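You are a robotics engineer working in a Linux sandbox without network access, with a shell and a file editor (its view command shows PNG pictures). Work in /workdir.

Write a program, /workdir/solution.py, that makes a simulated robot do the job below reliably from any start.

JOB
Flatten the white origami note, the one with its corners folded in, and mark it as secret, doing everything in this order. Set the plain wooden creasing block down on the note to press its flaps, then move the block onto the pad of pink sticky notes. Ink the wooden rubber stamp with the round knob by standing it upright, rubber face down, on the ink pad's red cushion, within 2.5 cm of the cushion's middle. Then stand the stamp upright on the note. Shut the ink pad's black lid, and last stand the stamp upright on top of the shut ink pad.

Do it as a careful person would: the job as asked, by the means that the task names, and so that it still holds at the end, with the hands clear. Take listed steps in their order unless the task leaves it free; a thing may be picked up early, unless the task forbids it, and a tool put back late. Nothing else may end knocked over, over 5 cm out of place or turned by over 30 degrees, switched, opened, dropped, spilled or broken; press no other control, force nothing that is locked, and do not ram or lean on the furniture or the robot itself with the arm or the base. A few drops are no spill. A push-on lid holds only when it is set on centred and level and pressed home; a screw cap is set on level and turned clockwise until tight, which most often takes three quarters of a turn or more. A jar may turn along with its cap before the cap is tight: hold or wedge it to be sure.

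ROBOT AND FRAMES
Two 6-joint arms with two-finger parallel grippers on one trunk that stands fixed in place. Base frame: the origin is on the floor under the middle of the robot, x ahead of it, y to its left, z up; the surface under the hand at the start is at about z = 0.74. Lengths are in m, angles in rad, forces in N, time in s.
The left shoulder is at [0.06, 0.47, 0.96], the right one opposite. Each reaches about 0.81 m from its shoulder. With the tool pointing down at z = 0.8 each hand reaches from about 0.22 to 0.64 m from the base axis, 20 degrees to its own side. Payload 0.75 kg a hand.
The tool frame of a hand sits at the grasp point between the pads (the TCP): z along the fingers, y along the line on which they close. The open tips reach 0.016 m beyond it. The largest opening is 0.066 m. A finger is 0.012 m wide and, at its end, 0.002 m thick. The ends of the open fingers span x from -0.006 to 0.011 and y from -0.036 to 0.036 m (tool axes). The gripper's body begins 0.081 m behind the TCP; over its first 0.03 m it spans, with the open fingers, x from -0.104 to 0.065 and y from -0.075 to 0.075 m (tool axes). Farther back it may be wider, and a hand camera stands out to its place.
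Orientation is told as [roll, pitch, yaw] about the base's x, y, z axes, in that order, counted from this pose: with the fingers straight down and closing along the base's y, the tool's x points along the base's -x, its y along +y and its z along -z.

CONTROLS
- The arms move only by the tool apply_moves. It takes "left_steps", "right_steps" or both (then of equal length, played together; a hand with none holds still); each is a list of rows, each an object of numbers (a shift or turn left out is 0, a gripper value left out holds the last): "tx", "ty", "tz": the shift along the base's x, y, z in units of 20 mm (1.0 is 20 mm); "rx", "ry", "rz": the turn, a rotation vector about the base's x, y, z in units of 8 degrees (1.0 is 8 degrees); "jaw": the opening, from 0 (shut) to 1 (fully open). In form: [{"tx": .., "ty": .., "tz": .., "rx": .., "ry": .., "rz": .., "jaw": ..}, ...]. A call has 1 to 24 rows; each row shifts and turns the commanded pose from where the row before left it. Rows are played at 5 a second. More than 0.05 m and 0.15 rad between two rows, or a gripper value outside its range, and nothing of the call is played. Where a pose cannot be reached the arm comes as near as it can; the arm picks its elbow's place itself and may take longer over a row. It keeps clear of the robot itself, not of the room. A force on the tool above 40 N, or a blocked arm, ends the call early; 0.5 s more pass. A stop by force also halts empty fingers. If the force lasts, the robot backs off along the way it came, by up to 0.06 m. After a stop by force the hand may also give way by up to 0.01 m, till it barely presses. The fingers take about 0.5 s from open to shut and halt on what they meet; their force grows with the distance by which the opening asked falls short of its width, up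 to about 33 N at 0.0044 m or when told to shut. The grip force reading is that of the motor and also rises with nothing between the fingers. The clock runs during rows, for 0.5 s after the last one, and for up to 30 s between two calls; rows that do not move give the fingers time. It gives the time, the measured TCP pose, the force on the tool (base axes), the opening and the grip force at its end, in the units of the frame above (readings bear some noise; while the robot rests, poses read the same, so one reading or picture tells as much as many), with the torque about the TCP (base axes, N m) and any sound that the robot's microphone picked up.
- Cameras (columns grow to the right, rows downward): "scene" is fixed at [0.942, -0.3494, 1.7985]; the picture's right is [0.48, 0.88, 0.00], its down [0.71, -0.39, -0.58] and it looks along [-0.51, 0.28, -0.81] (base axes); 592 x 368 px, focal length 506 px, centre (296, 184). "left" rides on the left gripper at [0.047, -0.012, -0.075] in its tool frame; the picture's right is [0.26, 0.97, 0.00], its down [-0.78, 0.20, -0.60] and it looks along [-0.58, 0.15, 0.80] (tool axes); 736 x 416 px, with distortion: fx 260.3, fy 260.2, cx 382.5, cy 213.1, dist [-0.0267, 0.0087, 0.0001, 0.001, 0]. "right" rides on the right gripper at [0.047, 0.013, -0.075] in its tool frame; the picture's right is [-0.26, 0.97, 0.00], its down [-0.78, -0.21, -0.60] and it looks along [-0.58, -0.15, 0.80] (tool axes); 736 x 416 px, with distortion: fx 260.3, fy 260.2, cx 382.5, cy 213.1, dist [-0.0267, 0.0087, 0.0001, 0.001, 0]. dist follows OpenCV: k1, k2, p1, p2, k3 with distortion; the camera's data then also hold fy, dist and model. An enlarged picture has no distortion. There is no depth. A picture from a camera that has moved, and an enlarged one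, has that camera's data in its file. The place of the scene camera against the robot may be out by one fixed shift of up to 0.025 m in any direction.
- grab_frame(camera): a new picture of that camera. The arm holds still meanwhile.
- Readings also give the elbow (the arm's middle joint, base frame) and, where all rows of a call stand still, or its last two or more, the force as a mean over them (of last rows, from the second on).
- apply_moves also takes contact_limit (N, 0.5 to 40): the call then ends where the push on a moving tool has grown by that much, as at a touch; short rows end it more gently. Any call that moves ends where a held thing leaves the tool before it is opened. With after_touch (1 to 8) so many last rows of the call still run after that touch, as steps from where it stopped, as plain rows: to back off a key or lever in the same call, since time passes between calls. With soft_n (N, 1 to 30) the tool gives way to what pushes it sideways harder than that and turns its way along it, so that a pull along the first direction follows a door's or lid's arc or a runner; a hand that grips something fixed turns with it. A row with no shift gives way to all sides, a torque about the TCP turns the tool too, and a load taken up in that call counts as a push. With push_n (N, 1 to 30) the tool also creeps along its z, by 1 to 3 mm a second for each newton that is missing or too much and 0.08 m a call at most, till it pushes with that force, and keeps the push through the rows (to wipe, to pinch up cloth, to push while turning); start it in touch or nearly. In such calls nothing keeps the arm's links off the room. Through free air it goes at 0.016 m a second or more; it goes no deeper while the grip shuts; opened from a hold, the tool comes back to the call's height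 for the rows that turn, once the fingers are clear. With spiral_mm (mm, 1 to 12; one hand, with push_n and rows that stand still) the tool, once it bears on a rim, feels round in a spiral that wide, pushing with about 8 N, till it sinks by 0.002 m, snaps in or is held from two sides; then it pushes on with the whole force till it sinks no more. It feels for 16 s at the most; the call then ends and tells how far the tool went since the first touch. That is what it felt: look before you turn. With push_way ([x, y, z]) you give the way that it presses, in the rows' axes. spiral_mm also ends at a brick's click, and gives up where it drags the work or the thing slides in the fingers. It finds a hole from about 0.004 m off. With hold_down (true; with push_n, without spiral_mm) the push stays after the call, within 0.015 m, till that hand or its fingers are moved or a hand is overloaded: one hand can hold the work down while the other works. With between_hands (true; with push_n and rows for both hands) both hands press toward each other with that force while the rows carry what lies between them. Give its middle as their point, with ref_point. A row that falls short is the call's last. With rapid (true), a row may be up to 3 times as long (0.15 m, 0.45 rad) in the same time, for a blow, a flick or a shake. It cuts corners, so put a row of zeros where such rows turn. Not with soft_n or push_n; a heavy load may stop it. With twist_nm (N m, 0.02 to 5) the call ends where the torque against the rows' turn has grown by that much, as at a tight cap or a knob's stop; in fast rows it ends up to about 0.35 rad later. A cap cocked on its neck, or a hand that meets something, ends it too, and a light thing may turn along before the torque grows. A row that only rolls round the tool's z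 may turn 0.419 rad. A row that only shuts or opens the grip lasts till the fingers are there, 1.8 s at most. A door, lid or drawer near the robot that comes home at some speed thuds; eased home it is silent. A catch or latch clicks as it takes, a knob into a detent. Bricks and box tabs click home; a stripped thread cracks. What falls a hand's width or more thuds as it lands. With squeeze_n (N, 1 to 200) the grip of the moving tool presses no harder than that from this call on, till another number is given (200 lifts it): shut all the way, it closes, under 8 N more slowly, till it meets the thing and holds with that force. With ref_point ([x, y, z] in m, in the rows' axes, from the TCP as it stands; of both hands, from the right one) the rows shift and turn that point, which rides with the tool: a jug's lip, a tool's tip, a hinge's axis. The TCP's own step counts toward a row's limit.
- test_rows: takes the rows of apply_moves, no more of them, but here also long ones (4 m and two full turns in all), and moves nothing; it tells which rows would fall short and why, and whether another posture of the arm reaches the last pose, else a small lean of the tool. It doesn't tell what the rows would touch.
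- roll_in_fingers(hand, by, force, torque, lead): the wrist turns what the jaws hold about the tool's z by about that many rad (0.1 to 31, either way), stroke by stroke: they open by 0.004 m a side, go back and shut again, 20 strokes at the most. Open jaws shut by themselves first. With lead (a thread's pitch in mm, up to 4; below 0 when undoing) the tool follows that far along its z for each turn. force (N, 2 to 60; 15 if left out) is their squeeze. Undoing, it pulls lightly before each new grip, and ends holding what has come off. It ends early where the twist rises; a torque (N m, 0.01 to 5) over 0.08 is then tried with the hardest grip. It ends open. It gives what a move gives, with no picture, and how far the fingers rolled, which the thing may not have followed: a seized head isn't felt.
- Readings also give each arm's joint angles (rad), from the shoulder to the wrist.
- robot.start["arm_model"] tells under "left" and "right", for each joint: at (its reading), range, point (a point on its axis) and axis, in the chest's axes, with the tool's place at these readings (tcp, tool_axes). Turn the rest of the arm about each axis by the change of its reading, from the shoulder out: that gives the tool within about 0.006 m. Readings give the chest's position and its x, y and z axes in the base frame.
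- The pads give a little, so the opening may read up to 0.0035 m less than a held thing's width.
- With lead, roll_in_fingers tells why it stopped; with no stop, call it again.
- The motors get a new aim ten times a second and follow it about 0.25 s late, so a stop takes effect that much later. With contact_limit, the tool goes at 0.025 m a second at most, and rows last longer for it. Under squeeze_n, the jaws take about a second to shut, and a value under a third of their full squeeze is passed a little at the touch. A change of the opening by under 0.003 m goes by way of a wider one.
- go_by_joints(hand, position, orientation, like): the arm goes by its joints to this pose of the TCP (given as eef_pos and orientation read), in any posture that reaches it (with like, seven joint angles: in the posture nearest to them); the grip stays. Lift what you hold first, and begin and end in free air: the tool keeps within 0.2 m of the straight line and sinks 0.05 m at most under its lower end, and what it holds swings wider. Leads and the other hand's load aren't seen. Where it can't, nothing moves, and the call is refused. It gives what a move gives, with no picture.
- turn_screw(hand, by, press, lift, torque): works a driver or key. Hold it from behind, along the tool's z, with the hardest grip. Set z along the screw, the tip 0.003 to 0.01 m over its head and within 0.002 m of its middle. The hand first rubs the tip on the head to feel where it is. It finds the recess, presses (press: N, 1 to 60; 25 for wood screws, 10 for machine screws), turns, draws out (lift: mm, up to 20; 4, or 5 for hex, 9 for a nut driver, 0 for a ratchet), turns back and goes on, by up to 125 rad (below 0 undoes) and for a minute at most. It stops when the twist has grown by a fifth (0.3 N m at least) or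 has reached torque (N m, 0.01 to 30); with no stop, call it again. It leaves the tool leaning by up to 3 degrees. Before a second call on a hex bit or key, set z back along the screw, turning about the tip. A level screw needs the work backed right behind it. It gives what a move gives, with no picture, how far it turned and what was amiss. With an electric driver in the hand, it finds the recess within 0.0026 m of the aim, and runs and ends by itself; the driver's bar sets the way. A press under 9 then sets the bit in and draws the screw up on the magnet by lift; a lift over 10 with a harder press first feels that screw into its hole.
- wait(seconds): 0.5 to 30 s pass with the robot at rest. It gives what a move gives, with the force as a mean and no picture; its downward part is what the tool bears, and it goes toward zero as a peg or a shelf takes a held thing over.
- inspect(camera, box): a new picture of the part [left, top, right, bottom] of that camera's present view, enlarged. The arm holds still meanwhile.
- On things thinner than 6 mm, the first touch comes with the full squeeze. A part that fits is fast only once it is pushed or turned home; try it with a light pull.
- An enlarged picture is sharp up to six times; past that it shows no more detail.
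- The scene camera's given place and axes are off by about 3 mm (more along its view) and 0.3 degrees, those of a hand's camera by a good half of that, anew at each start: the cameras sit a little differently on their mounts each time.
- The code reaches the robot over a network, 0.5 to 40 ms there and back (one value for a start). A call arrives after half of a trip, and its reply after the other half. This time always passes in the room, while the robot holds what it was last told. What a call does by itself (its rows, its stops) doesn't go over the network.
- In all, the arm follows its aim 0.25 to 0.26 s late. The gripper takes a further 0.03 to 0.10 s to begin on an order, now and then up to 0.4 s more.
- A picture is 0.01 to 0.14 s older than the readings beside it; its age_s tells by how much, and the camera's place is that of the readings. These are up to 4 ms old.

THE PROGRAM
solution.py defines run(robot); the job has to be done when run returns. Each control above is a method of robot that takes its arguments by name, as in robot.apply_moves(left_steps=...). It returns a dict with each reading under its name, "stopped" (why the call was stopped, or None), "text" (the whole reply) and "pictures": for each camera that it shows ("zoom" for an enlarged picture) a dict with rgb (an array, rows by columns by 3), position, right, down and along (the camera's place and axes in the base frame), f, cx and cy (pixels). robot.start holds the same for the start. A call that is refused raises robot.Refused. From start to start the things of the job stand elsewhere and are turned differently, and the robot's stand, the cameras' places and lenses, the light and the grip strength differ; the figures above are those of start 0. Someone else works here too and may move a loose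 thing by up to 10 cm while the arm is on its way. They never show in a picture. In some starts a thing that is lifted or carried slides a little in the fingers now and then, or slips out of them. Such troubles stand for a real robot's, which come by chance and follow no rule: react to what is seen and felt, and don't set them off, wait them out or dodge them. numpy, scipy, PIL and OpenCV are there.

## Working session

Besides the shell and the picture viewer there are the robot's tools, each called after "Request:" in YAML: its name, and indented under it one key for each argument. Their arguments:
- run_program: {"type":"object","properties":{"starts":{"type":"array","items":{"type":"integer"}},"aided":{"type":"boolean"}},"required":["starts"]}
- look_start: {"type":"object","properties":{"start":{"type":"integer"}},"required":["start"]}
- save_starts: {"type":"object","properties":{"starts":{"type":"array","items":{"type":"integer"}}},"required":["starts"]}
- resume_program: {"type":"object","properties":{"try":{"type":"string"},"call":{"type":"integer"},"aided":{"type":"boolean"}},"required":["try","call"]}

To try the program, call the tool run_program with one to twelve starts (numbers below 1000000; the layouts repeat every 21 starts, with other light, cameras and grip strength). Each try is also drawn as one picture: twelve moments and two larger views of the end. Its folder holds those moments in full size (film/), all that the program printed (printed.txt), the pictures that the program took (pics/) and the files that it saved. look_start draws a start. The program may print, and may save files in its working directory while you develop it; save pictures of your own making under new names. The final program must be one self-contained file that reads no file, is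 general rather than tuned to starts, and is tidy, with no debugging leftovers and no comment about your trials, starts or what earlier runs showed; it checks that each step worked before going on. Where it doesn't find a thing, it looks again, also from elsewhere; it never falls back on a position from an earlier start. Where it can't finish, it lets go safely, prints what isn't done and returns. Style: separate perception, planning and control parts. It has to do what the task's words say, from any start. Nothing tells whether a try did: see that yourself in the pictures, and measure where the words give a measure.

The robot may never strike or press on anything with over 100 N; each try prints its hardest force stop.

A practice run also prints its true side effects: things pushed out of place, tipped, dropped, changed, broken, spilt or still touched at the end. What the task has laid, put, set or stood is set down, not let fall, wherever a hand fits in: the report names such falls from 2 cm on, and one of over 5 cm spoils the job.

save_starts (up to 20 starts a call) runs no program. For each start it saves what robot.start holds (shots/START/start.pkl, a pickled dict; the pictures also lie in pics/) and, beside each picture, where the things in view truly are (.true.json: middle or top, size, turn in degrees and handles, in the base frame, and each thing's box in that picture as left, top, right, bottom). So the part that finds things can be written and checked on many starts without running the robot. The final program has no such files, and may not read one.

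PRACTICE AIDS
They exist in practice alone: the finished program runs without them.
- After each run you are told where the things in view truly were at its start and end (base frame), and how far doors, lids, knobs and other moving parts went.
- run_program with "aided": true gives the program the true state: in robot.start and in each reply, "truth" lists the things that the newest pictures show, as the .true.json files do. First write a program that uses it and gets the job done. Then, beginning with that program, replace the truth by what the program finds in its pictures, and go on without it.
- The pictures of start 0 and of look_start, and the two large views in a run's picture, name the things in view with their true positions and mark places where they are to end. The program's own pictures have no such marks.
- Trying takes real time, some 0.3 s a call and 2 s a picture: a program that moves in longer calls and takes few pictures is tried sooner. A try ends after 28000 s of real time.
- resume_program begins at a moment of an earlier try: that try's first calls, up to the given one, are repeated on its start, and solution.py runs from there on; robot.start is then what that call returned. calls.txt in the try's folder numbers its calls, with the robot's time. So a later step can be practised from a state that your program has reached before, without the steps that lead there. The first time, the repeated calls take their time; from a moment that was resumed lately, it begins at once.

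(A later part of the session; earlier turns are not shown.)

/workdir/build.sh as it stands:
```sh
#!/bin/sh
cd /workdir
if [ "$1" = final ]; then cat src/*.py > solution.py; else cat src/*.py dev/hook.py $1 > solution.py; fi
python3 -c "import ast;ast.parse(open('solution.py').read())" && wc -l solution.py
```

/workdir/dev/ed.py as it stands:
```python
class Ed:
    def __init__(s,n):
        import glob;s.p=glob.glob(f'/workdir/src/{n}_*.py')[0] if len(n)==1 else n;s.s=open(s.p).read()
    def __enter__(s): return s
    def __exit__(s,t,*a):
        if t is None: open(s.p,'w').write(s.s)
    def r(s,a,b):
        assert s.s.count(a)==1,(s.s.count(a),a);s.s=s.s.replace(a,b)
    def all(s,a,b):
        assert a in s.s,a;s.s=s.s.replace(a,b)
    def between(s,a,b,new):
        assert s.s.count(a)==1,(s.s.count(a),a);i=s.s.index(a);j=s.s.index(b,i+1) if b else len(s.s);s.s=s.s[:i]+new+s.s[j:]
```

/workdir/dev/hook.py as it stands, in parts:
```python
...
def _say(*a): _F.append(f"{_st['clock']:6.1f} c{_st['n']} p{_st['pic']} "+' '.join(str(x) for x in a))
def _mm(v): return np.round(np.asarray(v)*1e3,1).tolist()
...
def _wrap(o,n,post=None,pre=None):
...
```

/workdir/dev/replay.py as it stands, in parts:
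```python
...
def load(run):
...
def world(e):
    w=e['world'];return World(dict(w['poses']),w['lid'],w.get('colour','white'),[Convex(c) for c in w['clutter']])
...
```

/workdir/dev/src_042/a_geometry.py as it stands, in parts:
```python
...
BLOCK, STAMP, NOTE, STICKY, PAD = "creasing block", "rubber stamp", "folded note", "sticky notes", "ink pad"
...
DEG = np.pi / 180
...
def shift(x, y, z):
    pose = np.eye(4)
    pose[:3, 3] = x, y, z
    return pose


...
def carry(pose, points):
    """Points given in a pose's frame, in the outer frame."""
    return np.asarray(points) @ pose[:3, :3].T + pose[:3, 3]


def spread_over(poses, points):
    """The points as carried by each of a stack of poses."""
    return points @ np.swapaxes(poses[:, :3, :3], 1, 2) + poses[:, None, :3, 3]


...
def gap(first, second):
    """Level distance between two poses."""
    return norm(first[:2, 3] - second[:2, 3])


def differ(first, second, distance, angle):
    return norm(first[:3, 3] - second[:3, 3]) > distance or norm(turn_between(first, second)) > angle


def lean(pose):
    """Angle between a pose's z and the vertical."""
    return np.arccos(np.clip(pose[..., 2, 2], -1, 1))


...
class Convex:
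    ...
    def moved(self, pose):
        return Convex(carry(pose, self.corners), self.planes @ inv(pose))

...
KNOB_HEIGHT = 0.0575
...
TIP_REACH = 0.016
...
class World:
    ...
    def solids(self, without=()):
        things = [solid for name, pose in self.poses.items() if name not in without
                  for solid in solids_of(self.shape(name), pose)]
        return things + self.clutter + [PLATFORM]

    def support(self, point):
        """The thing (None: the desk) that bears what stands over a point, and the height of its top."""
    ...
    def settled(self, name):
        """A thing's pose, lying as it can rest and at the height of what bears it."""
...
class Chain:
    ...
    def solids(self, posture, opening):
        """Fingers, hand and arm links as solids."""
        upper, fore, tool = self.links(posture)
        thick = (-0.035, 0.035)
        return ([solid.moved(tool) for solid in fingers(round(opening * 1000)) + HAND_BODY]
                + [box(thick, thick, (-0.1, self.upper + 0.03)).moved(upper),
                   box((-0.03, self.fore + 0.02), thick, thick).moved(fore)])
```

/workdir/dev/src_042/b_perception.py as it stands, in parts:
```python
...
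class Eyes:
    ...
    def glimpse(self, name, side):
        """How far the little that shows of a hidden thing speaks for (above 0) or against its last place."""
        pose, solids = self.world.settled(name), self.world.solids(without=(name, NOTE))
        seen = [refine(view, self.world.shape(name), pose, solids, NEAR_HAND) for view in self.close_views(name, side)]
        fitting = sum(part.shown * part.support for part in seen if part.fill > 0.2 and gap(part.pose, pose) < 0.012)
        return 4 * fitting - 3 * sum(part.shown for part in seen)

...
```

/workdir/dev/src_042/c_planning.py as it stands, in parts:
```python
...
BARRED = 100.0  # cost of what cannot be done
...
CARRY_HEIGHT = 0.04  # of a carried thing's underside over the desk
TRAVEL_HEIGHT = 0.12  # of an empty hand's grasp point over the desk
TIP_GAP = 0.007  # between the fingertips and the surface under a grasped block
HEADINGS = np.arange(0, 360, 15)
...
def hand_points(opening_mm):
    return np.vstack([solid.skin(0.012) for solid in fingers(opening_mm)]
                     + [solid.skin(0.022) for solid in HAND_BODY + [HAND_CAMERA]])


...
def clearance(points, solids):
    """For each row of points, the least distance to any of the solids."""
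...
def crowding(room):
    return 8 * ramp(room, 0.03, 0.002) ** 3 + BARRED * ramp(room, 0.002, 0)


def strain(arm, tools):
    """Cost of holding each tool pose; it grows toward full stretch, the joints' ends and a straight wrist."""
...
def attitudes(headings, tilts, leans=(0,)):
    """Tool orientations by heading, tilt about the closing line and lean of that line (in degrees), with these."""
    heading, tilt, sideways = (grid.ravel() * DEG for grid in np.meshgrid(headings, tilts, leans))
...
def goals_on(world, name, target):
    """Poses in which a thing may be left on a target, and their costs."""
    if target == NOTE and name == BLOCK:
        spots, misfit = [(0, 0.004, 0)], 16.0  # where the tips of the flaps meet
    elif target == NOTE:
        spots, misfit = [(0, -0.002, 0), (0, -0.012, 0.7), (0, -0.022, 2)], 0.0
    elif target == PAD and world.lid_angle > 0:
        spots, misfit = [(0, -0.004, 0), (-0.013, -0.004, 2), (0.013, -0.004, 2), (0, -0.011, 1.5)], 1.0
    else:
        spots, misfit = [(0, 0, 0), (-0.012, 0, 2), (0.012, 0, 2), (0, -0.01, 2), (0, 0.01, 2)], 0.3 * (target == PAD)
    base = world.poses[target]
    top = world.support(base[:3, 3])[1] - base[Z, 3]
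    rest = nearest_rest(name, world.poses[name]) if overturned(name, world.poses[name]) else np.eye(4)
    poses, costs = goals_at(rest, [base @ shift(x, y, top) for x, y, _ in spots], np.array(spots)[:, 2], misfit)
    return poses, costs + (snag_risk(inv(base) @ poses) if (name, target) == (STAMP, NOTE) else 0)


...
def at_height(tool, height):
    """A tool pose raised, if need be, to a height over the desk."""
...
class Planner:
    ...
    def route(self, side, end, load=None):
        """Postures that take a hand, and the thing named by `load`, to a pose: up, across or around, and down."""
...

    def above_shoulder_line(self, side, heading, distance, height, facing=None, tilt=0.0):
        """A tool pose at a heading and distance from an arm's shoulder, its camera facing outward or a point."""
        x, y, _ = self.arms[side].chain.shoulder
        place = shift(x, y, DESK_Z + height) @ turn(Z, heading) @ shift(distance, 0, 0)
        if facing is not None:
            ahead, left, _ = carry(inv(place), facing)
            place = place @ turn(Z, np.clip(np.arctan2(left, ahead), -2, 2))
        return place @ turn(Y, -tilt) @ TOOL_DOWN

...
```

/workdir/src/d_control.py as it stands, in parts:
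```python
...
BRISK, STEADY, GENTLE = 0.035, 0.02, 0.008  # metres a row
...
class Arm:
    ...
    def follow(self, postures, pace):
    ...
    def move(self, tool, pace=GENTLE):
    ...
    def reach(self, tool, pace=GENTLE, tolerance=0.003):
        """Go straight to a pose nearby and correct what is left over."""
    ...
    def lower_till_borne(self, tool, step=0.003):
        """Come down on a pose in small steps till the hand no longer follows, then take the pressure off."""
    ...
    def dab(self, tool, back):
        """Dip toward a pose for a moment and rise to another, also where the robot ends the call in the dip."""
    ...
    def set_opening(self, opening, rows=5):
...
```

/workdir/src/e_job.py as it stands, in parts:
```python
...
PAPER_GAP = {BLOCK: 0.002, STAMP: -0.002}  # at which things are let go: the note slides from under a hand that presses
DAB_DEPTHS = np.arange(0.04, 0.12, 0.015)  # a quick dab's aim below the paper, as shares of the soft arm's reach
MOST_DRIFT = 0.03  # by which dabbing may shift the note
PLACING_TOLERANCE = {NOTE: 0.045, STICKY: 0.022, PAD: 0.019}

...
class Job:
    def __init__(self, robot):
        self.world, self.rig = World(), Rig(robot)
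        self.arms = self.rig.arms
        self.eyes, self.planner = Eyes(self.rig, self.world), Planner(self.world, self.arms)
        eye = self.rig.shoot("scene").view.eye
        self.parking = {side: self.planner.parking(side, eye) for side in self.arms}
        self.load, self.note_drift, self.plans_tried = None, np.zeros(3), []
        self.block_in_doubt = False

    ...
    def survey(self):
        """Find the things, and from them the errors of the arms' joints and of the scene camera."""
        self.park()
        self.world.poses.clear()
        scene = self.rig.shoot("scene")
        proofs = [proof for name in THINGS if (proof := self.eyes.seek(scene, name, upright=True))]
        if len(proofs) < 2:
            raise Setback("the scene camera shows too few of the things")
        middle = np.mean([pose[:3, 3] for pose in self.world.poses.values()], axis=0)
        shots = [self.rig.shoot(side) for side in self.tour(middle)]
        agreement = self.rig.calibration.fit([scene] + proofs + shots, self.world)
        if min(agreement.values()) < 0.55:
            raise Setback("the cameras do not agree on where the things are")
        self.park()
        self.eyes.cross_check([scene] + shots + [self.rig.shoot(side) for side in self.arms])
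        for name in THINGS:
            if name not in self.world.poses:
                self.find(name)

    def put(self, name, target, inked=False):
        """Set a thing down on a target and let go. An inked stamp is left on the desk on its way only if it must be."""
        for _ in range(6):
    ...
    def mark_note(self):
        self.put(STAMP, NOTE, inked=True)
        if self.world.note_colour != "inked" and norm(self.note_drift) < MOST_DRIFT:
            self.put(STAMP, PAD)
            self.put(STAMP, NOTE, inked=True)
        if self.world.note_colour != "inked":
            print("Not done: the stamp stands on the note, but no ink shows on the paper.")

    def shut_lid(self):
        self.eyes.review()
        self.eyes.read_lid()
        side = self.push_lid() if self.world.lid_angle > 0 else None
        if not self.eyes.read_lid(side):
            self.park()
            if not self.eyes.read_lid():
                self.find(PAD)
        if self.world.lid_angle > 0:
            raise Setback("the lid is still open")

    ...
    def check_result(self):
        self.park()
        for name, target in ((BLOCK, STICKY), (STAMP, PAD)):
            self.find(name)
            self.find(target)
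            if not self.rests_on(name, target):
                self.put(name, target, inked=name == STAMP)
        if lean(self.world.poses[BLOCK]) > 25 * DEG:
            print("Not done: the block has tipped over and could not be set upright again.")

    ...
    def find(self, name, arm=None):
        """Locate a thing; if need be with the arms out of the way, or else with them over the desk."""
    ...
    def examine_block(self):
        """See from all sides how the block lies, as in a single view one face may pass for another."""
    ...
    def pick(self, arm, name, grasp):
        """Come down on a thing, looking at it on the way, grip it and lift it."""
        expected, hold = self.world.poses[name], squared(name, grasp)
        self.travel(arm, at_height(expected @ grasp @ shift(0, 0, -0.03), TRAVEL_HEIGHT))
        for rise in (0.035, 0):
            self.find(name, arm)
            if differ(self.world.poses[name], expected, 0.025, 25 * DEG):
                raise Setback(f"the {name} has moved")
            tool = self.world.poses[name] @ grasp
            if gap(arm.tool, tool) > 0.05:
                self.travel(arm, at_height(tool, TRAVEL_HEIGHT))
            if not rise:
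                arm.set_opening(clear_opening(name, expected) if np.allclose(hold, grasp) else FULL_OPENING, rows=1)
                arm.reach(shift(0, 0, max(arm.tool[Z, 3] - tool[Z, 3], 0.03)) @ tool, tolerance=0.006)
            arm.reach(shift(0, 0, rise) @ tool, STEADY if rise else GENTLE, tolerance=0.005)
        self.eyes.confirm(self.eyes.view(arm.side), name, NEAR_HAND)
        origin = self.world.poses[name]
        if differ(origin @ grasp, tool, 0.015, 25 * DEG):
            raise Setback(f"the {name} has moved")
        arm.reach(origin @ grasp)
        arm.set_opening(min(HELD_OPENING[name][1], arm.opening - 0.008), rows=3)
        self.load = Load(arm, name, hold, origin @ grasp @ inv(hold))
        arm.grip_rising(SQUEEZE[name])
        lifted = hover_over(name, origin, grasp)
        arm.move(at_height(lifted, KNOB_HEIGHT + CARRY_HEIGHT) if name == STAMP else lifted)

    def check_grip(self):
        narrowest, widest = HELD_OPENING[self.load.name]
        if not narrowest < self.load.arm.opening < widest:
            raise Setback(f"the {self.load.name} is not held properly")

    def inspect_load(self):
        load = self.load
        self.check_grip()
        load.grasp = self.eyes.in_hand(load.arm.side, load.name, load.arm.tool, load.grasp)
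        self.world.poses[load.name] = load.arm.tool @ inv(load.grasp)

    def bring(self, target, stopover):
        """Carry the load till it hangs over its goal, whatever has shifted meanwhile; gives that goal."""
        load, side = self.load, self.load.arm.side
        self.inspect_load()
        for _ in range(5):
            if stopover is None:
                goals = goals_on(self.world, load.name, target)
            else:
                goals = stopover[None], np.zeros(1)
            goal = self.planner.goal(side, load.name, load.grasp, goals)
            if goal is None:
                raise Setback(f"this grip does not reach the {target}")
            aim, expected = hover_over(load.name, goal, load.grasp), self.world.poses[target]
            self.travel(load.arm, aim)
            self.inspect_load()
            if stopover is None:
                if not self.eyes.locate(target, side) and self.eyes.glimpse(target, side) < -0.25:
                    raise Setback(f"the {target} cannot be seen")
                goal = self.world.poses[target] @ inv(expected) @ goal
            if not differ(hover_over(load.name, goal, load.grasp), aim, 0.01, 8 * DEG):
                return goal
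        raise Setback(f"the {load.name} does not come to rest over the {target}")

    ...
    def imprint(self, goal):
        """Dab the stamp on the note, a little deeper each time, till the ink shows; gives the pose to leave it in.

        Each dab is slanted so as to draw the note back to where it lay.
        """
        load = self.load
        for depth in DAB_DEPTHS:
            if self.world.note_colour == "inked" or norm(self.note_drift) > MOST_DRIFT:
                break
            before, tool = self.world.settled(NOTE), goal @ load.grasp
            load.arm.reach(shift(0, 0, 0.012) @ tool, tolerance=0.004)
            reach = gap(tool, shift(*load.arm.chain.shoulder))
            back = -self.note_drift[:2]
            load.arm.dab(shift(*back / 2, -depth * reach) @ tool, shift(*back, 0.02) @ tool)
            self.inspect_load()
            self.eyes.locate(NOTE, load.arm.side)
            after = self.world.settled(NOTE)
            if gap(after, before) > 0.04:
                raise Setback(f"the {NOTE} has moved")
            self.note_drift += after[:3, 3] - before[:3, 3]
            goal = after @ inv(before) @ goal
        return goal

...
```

View /workdir/dev/v/m1.png

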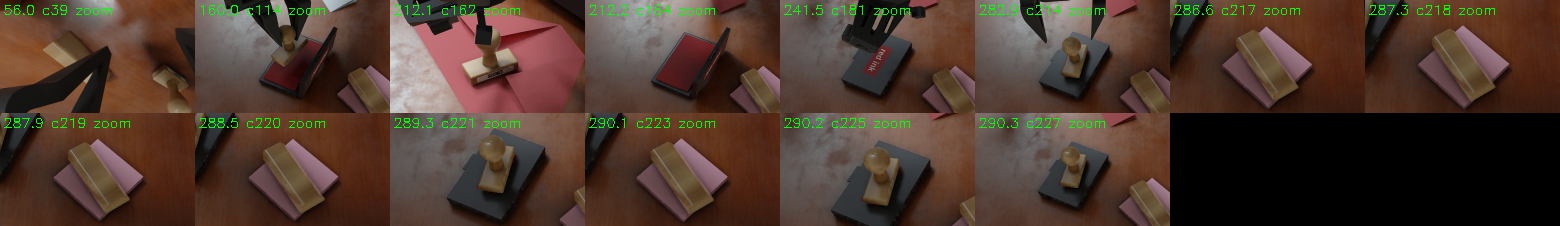

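```bash
cd /workdir && python3 - <<'EOF'
import sys
sys.path.insert(0,'dev')
from ed import Ed
with Ed('c') as e:
    e.r('''[(0, -0.002, 0), (0, -0.012, 0.7), (0, -0.022, 2)], 0.0''','''[(0, -0.012, 0), (0, -0.002, 0.7), (0, -0.022, 1.5)], 0.0''')
    e.r('''    def above_shoulder_line(self''','''    def hold_down(self, side, other):
        """The pose in which a hand's shut fingers hold the note down, clear of the other arm as that rises."""
        turns, _, tilts, leans = attitudes(HEADINGS[::2], (-20, 0, 20, 40), (-35, 0, 35))
        tips = [self.world.settled(NOTE) @ shift(x, -0.025, 0.003) for x in (-0.115, -0.085, 0.085, 0.115)]
        tools = (np.array(tips)[:, None] @ turns @ shift(0, 0, -TIP_REACH)).reshape(-1, 4, 4)
        rising = [solid.moved(shift(0, 0, rise)) for solid in other.chain.solids(other.posture, other.opening)
                  for rise in np.linspace(0, PEEL_HEIGHT, 3)]
        room = clearance(spread_over(tools, hand_points(0)), self.world.solids(without=(NOTE,)) + rising)
        costs = strain(self.arms[side], tools) + 2 * crowding(room - 0.01) + np.tile(tilts ** 2 + leans ** 2, len(tips))
        return tools[costs.argmin()] if costs.min() < BARRED else None

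    def above_shoulder_line(self''')
    e.r('''TIP_GAP = 0.007''','''PEEL_HEIGHT = 0.09  # by which the stamp rises to come off paper that clings to it
TIP_GAP = 0.007''')
with Ed('e') as e:
    e.r('''DAB_DEPTHS = np.arange(0.04, 0.12, 0.015)  # a quick dab's aim below the paper, as shares of the soft arm's reach
MOST_DRIFT = 0.03  # by which dabbing may shift the note
''','''DAB_DEPTHS = np.arange(0.007, 0.023, 0.003)  # the soft arm's aims below the paper; pressed hard, it clings to the stamp
MOST_DRIFT = 0.025, 14 * DEG  # no more dabs once they have shifted or turned the note that far
''')
    e.r('''        self.load, self.note_drift, self.plans_tried = None, np.zeros(3), []
''','''        self.load, self.note_home, self.plans_tried = None, None, []
''')
    e.r('''            if name not in self.world.poses:
                self.find(name)

''','''            if name not in self.world.poses:
                self.find(name)
        self.note_home = self.world.settled(NOTE)

''')
    e.r('''        if self.world.note_colour != "inked" and norm(self.note_drift) < MOST_DRIFT:
''','''        if self.worth_dabbing():
''')
    e.r('''    def shut_lid(self):
''','''    def worth_dabbing(self):
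        return self.world.note_colour != "inked" and not differ(self.world.settled(NOTE), self.note_home, *MOST_DRIFT)

    def shut_lid(self):
''')
    e.r('''        for name, target in ((BLOCK, STICKY), (STAMP, PAD)):
            self.find(name)
''','''        for name, target in ((BLOCK, STICKY), (STAMP, PAD)):
            self.find(name)
            if name == BLOCK and lean(self.world.poses[BLOCK]) > 25 * DEG:
                self.examine_block()
''')
    e.r('''        arm.move(at_height(lifted, KNOB_HEIGHT + CARRY_HEIGHT) if name == STAMP else lifted)

''','''        arm.move(at_height(lifted, KNOB_HEIGHT + CARRY_HEIGHT) if name == STAMP else lifted)
        self.inspect_load()
        if name == STAMP and self.world.support(origin[:3, 3])[0] == NOTE and self.eyes.glimpse(NOTE, arm.side) < -0.25:
            self.peel_off()

    def peel_off(self):
        """Free the stamp from the note that clings to it: the other hand holds the paper down while it rises."""
        arm = self.load.arm
        helper = next(other for other in self.arms.values() if other is not arm)
        arm.reach(shift(0, 0, 0.012) @ self.load.origin @ self.load.grasp, tolerance=0.005)
        self.inspect_load()
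        tool = self.planner.hold_down(helper.side, arm)
        if tool is not None:
            helper.set_opening(0.002, rows=2)
            helper.follow(self.planner.route(helper.side, shift(0, 0, 0.04) @ tool), STEADY)
            helper.lower_till_borne(tool)
            helper.move(shift(0, 0, -0.005) @ helper.tool)
        arm.move(shift(0, 0, PEEL_HEIGHT) @ arm.tool, STEADY)
        helper.move(at_height(helper.tool, TRAVEL_HEIGHT), STEADY)
        self.inspect_load()

''')
    e.r('''        load, side = self.load, self.load.arm.side
        self.inspect_load()
''','''        load, side = self.load, self.load.arm.side
''')
    e.r('''            if self.world.note_colour == "inked" or norm(self.note_drift) > MOST_DRIFT:
                break
''','''            if not self.worth_dabbing():
                break
''')
    e.r('''            reach = gap(tool, shift(*load.arm.chain.shoulder))
            back = -self.note_drift[:2]
            load.arm.dab(shift(*back / 2, -depth * reach) @ tool, shift(*back, 0.02) @ tool)
''','''            load.origin, back = goal, (self.note_home - before)[:2, 3]
            load.arm.dab(shift(*back / 2, -depth) @ tool, shift(*back, 0.02) @ tool)
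''')
    e.r('''            self.note_drift += after[:3, 3] - before[:3, 3]
''','')
EOF
grep -n "def differ" -A4 src/a_geometry.py; grep -n "note_drift" src/*.py; awk 'length>120' src/*.py
```

```text
81:def differ(first, second, distance, angle):
82-    return norm(first[:3, 3] - second[:3, 3]) > distance or norm(turn_between(first, second)) > angle
83-
84-
85-def lean(pose):
```

```bash
cd /workdir && python3 - <<'EOF'
import sys
sys.path.insert(0,'dev')
from ed import Ed
with Ed('e') as e:
    e.r('''        self.note_home = self.world.settled(NOTE)

''','''
''')
    e.r('''        load = self.load
        for depth in DAB_DEPTHS:
''','''        load = self.load
        if self.note_home is None:
            self.note_home = self.world.settled(NOTE)
        for depth in DAB_DEPTHS:
''')
EOF
cat > dev/x_peel.py <<'EOF'
_steps=Job.steps
def _s(s):
    s.world.note_colour='inked'
    if s.rig.robot.start['clock']>250: s.world.lid_angle=0.0
    return [_steps(s)[i] for i in (0,6)]
Job.steps=_s
_wrap(Planner,'hold_down',lambda r,c,s,*a:_say('PIN',None if r is None else (_mm(carry(inv(s.world.poses[NOTE]),r[:3,3])),np.round(r[:3,2],2))))
EOF
./build.sh dev/x_peel.py
```

```text
2052 solution.py
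```

Request:
resume_program:
  try: "042_start143"
  call: 245
  aided: true

```text
start 143: the program ran to its end; ended at 379 s after 80 calls; force stops 0; side effects: none; picture: runs/049_start143/film.png
truly, at the start (base frame, m): creasing block middle [0.464, -0.287, 0.752], turned 177.0 degrees; folded note middle [0.319, -0.064, 0.744], its own corners [[0.331, -0.032, 0.761], [0.314, -0.098, 0.76], [0.292, -0.202, 0.752], [0.362, 0.069, 0.751]], 58% lying open; sticky notes middle [0.349, 0.19, 0.745], turned 89.0 degrees; rubber stamp middle [0.584, -0.163, 0.777], turned -135.0 degrees; ink pad middle [0.559, 0.046, 0.746], turned -30.0 degrees; ink pad lid middle [0.584, 0.089, 0.784], turned to 100.1 degrees (shut 0.0, open 178.0); pencil middle [0.402, -0.346, 0.827], turned -134.0 degrees; colored pencil middle [0.396, -0.352, 0.826], turned -135.0 degrees; colored pencil middle [0.39, -0.357, 0.827], turned -136.0 degrees; pencil pot middle [0.383, -0.339, 0.788], turned -135.0 degrees; eraser middle [0.354, -0.372, 0.749], turned -79.0 degrees; tape spool middle [0.333, -0.42, 0.784], turned -65.0 degrees; tape roll middle [0.331, -0.416, 0.783], turned -65.0 degrees; tape dispenser middle [0.332, -0.419, 0.768], turned -65.0 degrees; pen cap middle [0.286, -0.415, 0.745], turned 157.0 degrees; letter sheet middle [0.668, 0.357, 0.74], its own corners [[0.637, 0.531, 0.74], [0.492, 0.37, 0.74], [0.7, 0.183, 0.74], [0.844, 0.344, 0.74]], 100% lying open
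truly, at the end (base frame, m): creasing block middle [0.35, 0.19, 0.762], turned -90.0 degrees; folded note middle [0.303, -0.043, 0.744], its own corners [[0.317, -0.011, 0.761], [0.297, -0.077, 0.76], [0.269, -0.178, 0.748], [0.349, 0.087, 0.757]], 58% lying open; sticky notes middle [0.356, 0.189, 0.745], turned 89.0 degrees; rubber stamp middle [0.56, 0.047, 0.794], turned -30.0 degrees; ink pad middle [0.56, 0.046, 0.746], turned -30.0 degrees; ink pad lid middle [0.559, 0.046, 0.755], turned to -0.0 degrees (shut 0.0, open 178.0); tape spool middle [0.333, -0.42, 0.784], turned -65.0 degrees; tape roll middle [0.331, -0.416, 0.783], turned -65.0 degrees; colored pencil middle [0.39, -0.357, 0.827], turned -136.0 degrees; colored pencil middle [0.396, -0.352, 0.826], turned -135.0 degrees; pencil middle [0.402, -0.346, 0.827], turned -134.0 degrees; tape dispenser middle [0.332, -0.419, 0.768], turned -65.0 degrees; black pen middle [0.263, -0.469, 0.745], turned 157.0 degrees; pencil pot middle [0.383, -0.339, 0.788], turned -135.0 degrees; used-up tape core middle [0.272, -0.583, 0.749], turned -135.0 degrees; pen cap middle [0.286, -0.415, 0.745], turned 157.0 degrees
truly, parts that move: ink pad lid turns from 0 (shut) to 178 (open) degrees: 100.1 at the start, -0 to 100.2 on the way, -0 at the end
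```

Request:
resume_program:
  try: "047_start88"
  call: 147
  aided: true

```text
start 88: the program ran to its end; ended at 277 s after 88 calls; force stops 0; side effects: none; picture: runs/050_start88/film.png
truly, at the start (base frame, m): creasing block middle [0.495, -0.304, 0.752], turned 77.0 degrees; folded note middle [0.283, -0.1, 0.744], its own corners [[0.296, -0.068, 0.761], [0.279, -0.134, 0.76], [0.257, -0.237, 0.752], [0.327, 0.033, 0.751]], 58% lying open; sticky notes middle [0.25, 0.095, 0.745], turned 8.0 degrees; rubber stamp middle [0.478, -0.222, 0.777], turned -135.0 degrees; ink pad middle [0.432, 0.074, 0.746], turned -102.0 degrees; ink pad lid middle [0.481, 0.064, 0.784], turned to 100.1 degrees (shut 0.0, open 178.0); pencil middle [0.366, -0.381, 0.827], turned -134.0 degrees; colored pencil middle [0.361, -0.387, 0.826], turned -135.0 degrees; colored pencil middle [0.355, -0.393, 0.827], turned -136.0 degrees; pencil pot middle [0.348, -0.374, 0.788], turned -135.0 degrees; eraser middle [0.319, -0.407, 0.749], turned -79.0 degrees; tape spool middle [0.298, -0.455, 0.784], turned -65.0 degrees; tape roll middle [0.296, -0.451, 0.783], turned -65.0 degrees; tape dispenser middle [0.297, -0.455, 0.768], turned -65.0 degrees; pen cap middle [0.251, -0.45, 0.745], turned 157.0 degrees
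truly, at the end (base frame, m): creasing block middle [0.495, -0.304, 0.752], turned 77.0 degrees; folded note middle [0.28, -0.093, 0.747], its own corners [[0.289, -0.061, 0.758], [0.281, -0.127, 0.759], [0.27, -0.23, 0.761], [0.302, 0.04, 0.766]], 57% lying open; sticky notes middle [0.25, 0.095, 0.745], turned 8.0 degrees; rubber stamp middle [0.43, 0.073, 0.79], turned -103.0 degrees; ink pad middle [0.434, 0.074, 0.746], turned -102.0 degrees; ink pad lid middle [0.483, 0.064, 0.784], turned to 100.2 degrees (shut 0.0, open 178.0); colored pencil middle [0.355, -0.393, 0.827], turned -136.0 degrees; colored pencil middle [0.361, -0.387, 0.826], turned -135.0 degrees; pencil middle [0.366, -0.381, 0.827], turned -134.0 degrees; pencil pot middle [0.348, -0.374, 0.788], turned -135.0 degrees; tape spool middle [0.298, -0.455, 0.784], turned -65.0 degrees; tape roll middle [0.296, -0.451, 0.783], turned -65.0 degrees; tape dispenser middle [0.297, -0.455, 0.768], turned -65.0 degrees; eraser middle [0.319, -0.407, 0.749], turned -79.0 degrees; black pen middle [0.228, -0.505, 0.745], turned 157.0 degrees; letter sheet middle [0.633, 0.322, 0.74], its own corners [[0.601, 0.495, 0.74], [0.457, 0.335, 0.74], [0.664, 0.148, 0.74], [0.809, 0.308, 0.74]], 100% lying open
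truly, parts that move: ink pad lid turns from 0 (shut) to 178 (open) degrees: 100.1 at the start, 100.1 to 100.2 on the way, 100.2 at the end; crayon case lid turns from 0 (shut) to 115 (open) degrees: -0 at the start, -0 to -0 on the way, -0 at the end; hole punch lever turns from 0 (shut) to 27 (open) degrees: -0 at the start, -0 to -0 on the way, -0 at the end
```

```bash
cd /workdir && for r in runs/049* runs/050*; do echo $r; grep "GLIMPSE\|PIN\|MOVED\|PRINT\|PLAN\|borne\|CAL" $r/trace.txt | cut -c1-150 | head -30; done
```

```text
runs/049_start143
 296.6 c27 p19 CAL [0.8  0.86] {'left': [-1.1, 0.2, -0.3, 3.9, -0.2, -0.9], 'right': [0.3, -0.3, -0.3, 0.1, -0.3, -0.6]} [10.3, -1.1, -8.7, 0.9, -5.9,
 306.0 c33 p24 PLAN rubber stamp -> ink pad left cost 1.0 tilt 30 side 0 x0 
 329.2 c47 p31 GLIMPSE ('folded note', 'left') -1.82
 331.0 c49 p32 PIN ([-115.0, -34.2, 16.1], array([-0.56,  0.13, -0.82]))
 347.6 c58 p32    borne at [1.6, 2.1, 2.0]
 366.7 c72 p35    borne at [-0.1, -1.7, 3.0]
runs/050_start88
 180.8 c30 p22 CAL [0.81 0.83] {'left': [-0.8, -0.3, 0.8, -0.2, -2.8, -1.4], 'right': [-1.6, 0.6, -0.5, 2.1, 2.6, -1.8]} [-11.1, -1.7, -8.1, 3.8, -2.1
 188.8 c36 p27 PLAN rubber stamp -> ink pad left cost 0.7 tilt 23 side -12 x-0 
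 222.6 c47 p30 MOVED folded note [5.0, -1.1] apply_moves
 224.4 c48 p30 MOVED folded note [-1.5, -4.2] apply_moves
 224.4 c52 p34 GLIMPSE ('folded note', 'left') -2.11
 227.6 c55 p35 PIN ([-94.1, -29.7, 15.3], array([-0.07,  0.63, -0.77]))
 243.4 c64 p35    borne at [3.8, 0.8, 0.6]
 264.5 c80 p38    borne at [1.2, -1.9, -0.3]
```

```bash
cd /workdir && ./build.sh; rm -rf dev/src_051; cp -r src dev/src_051
```

```text
2045 solution.py
```

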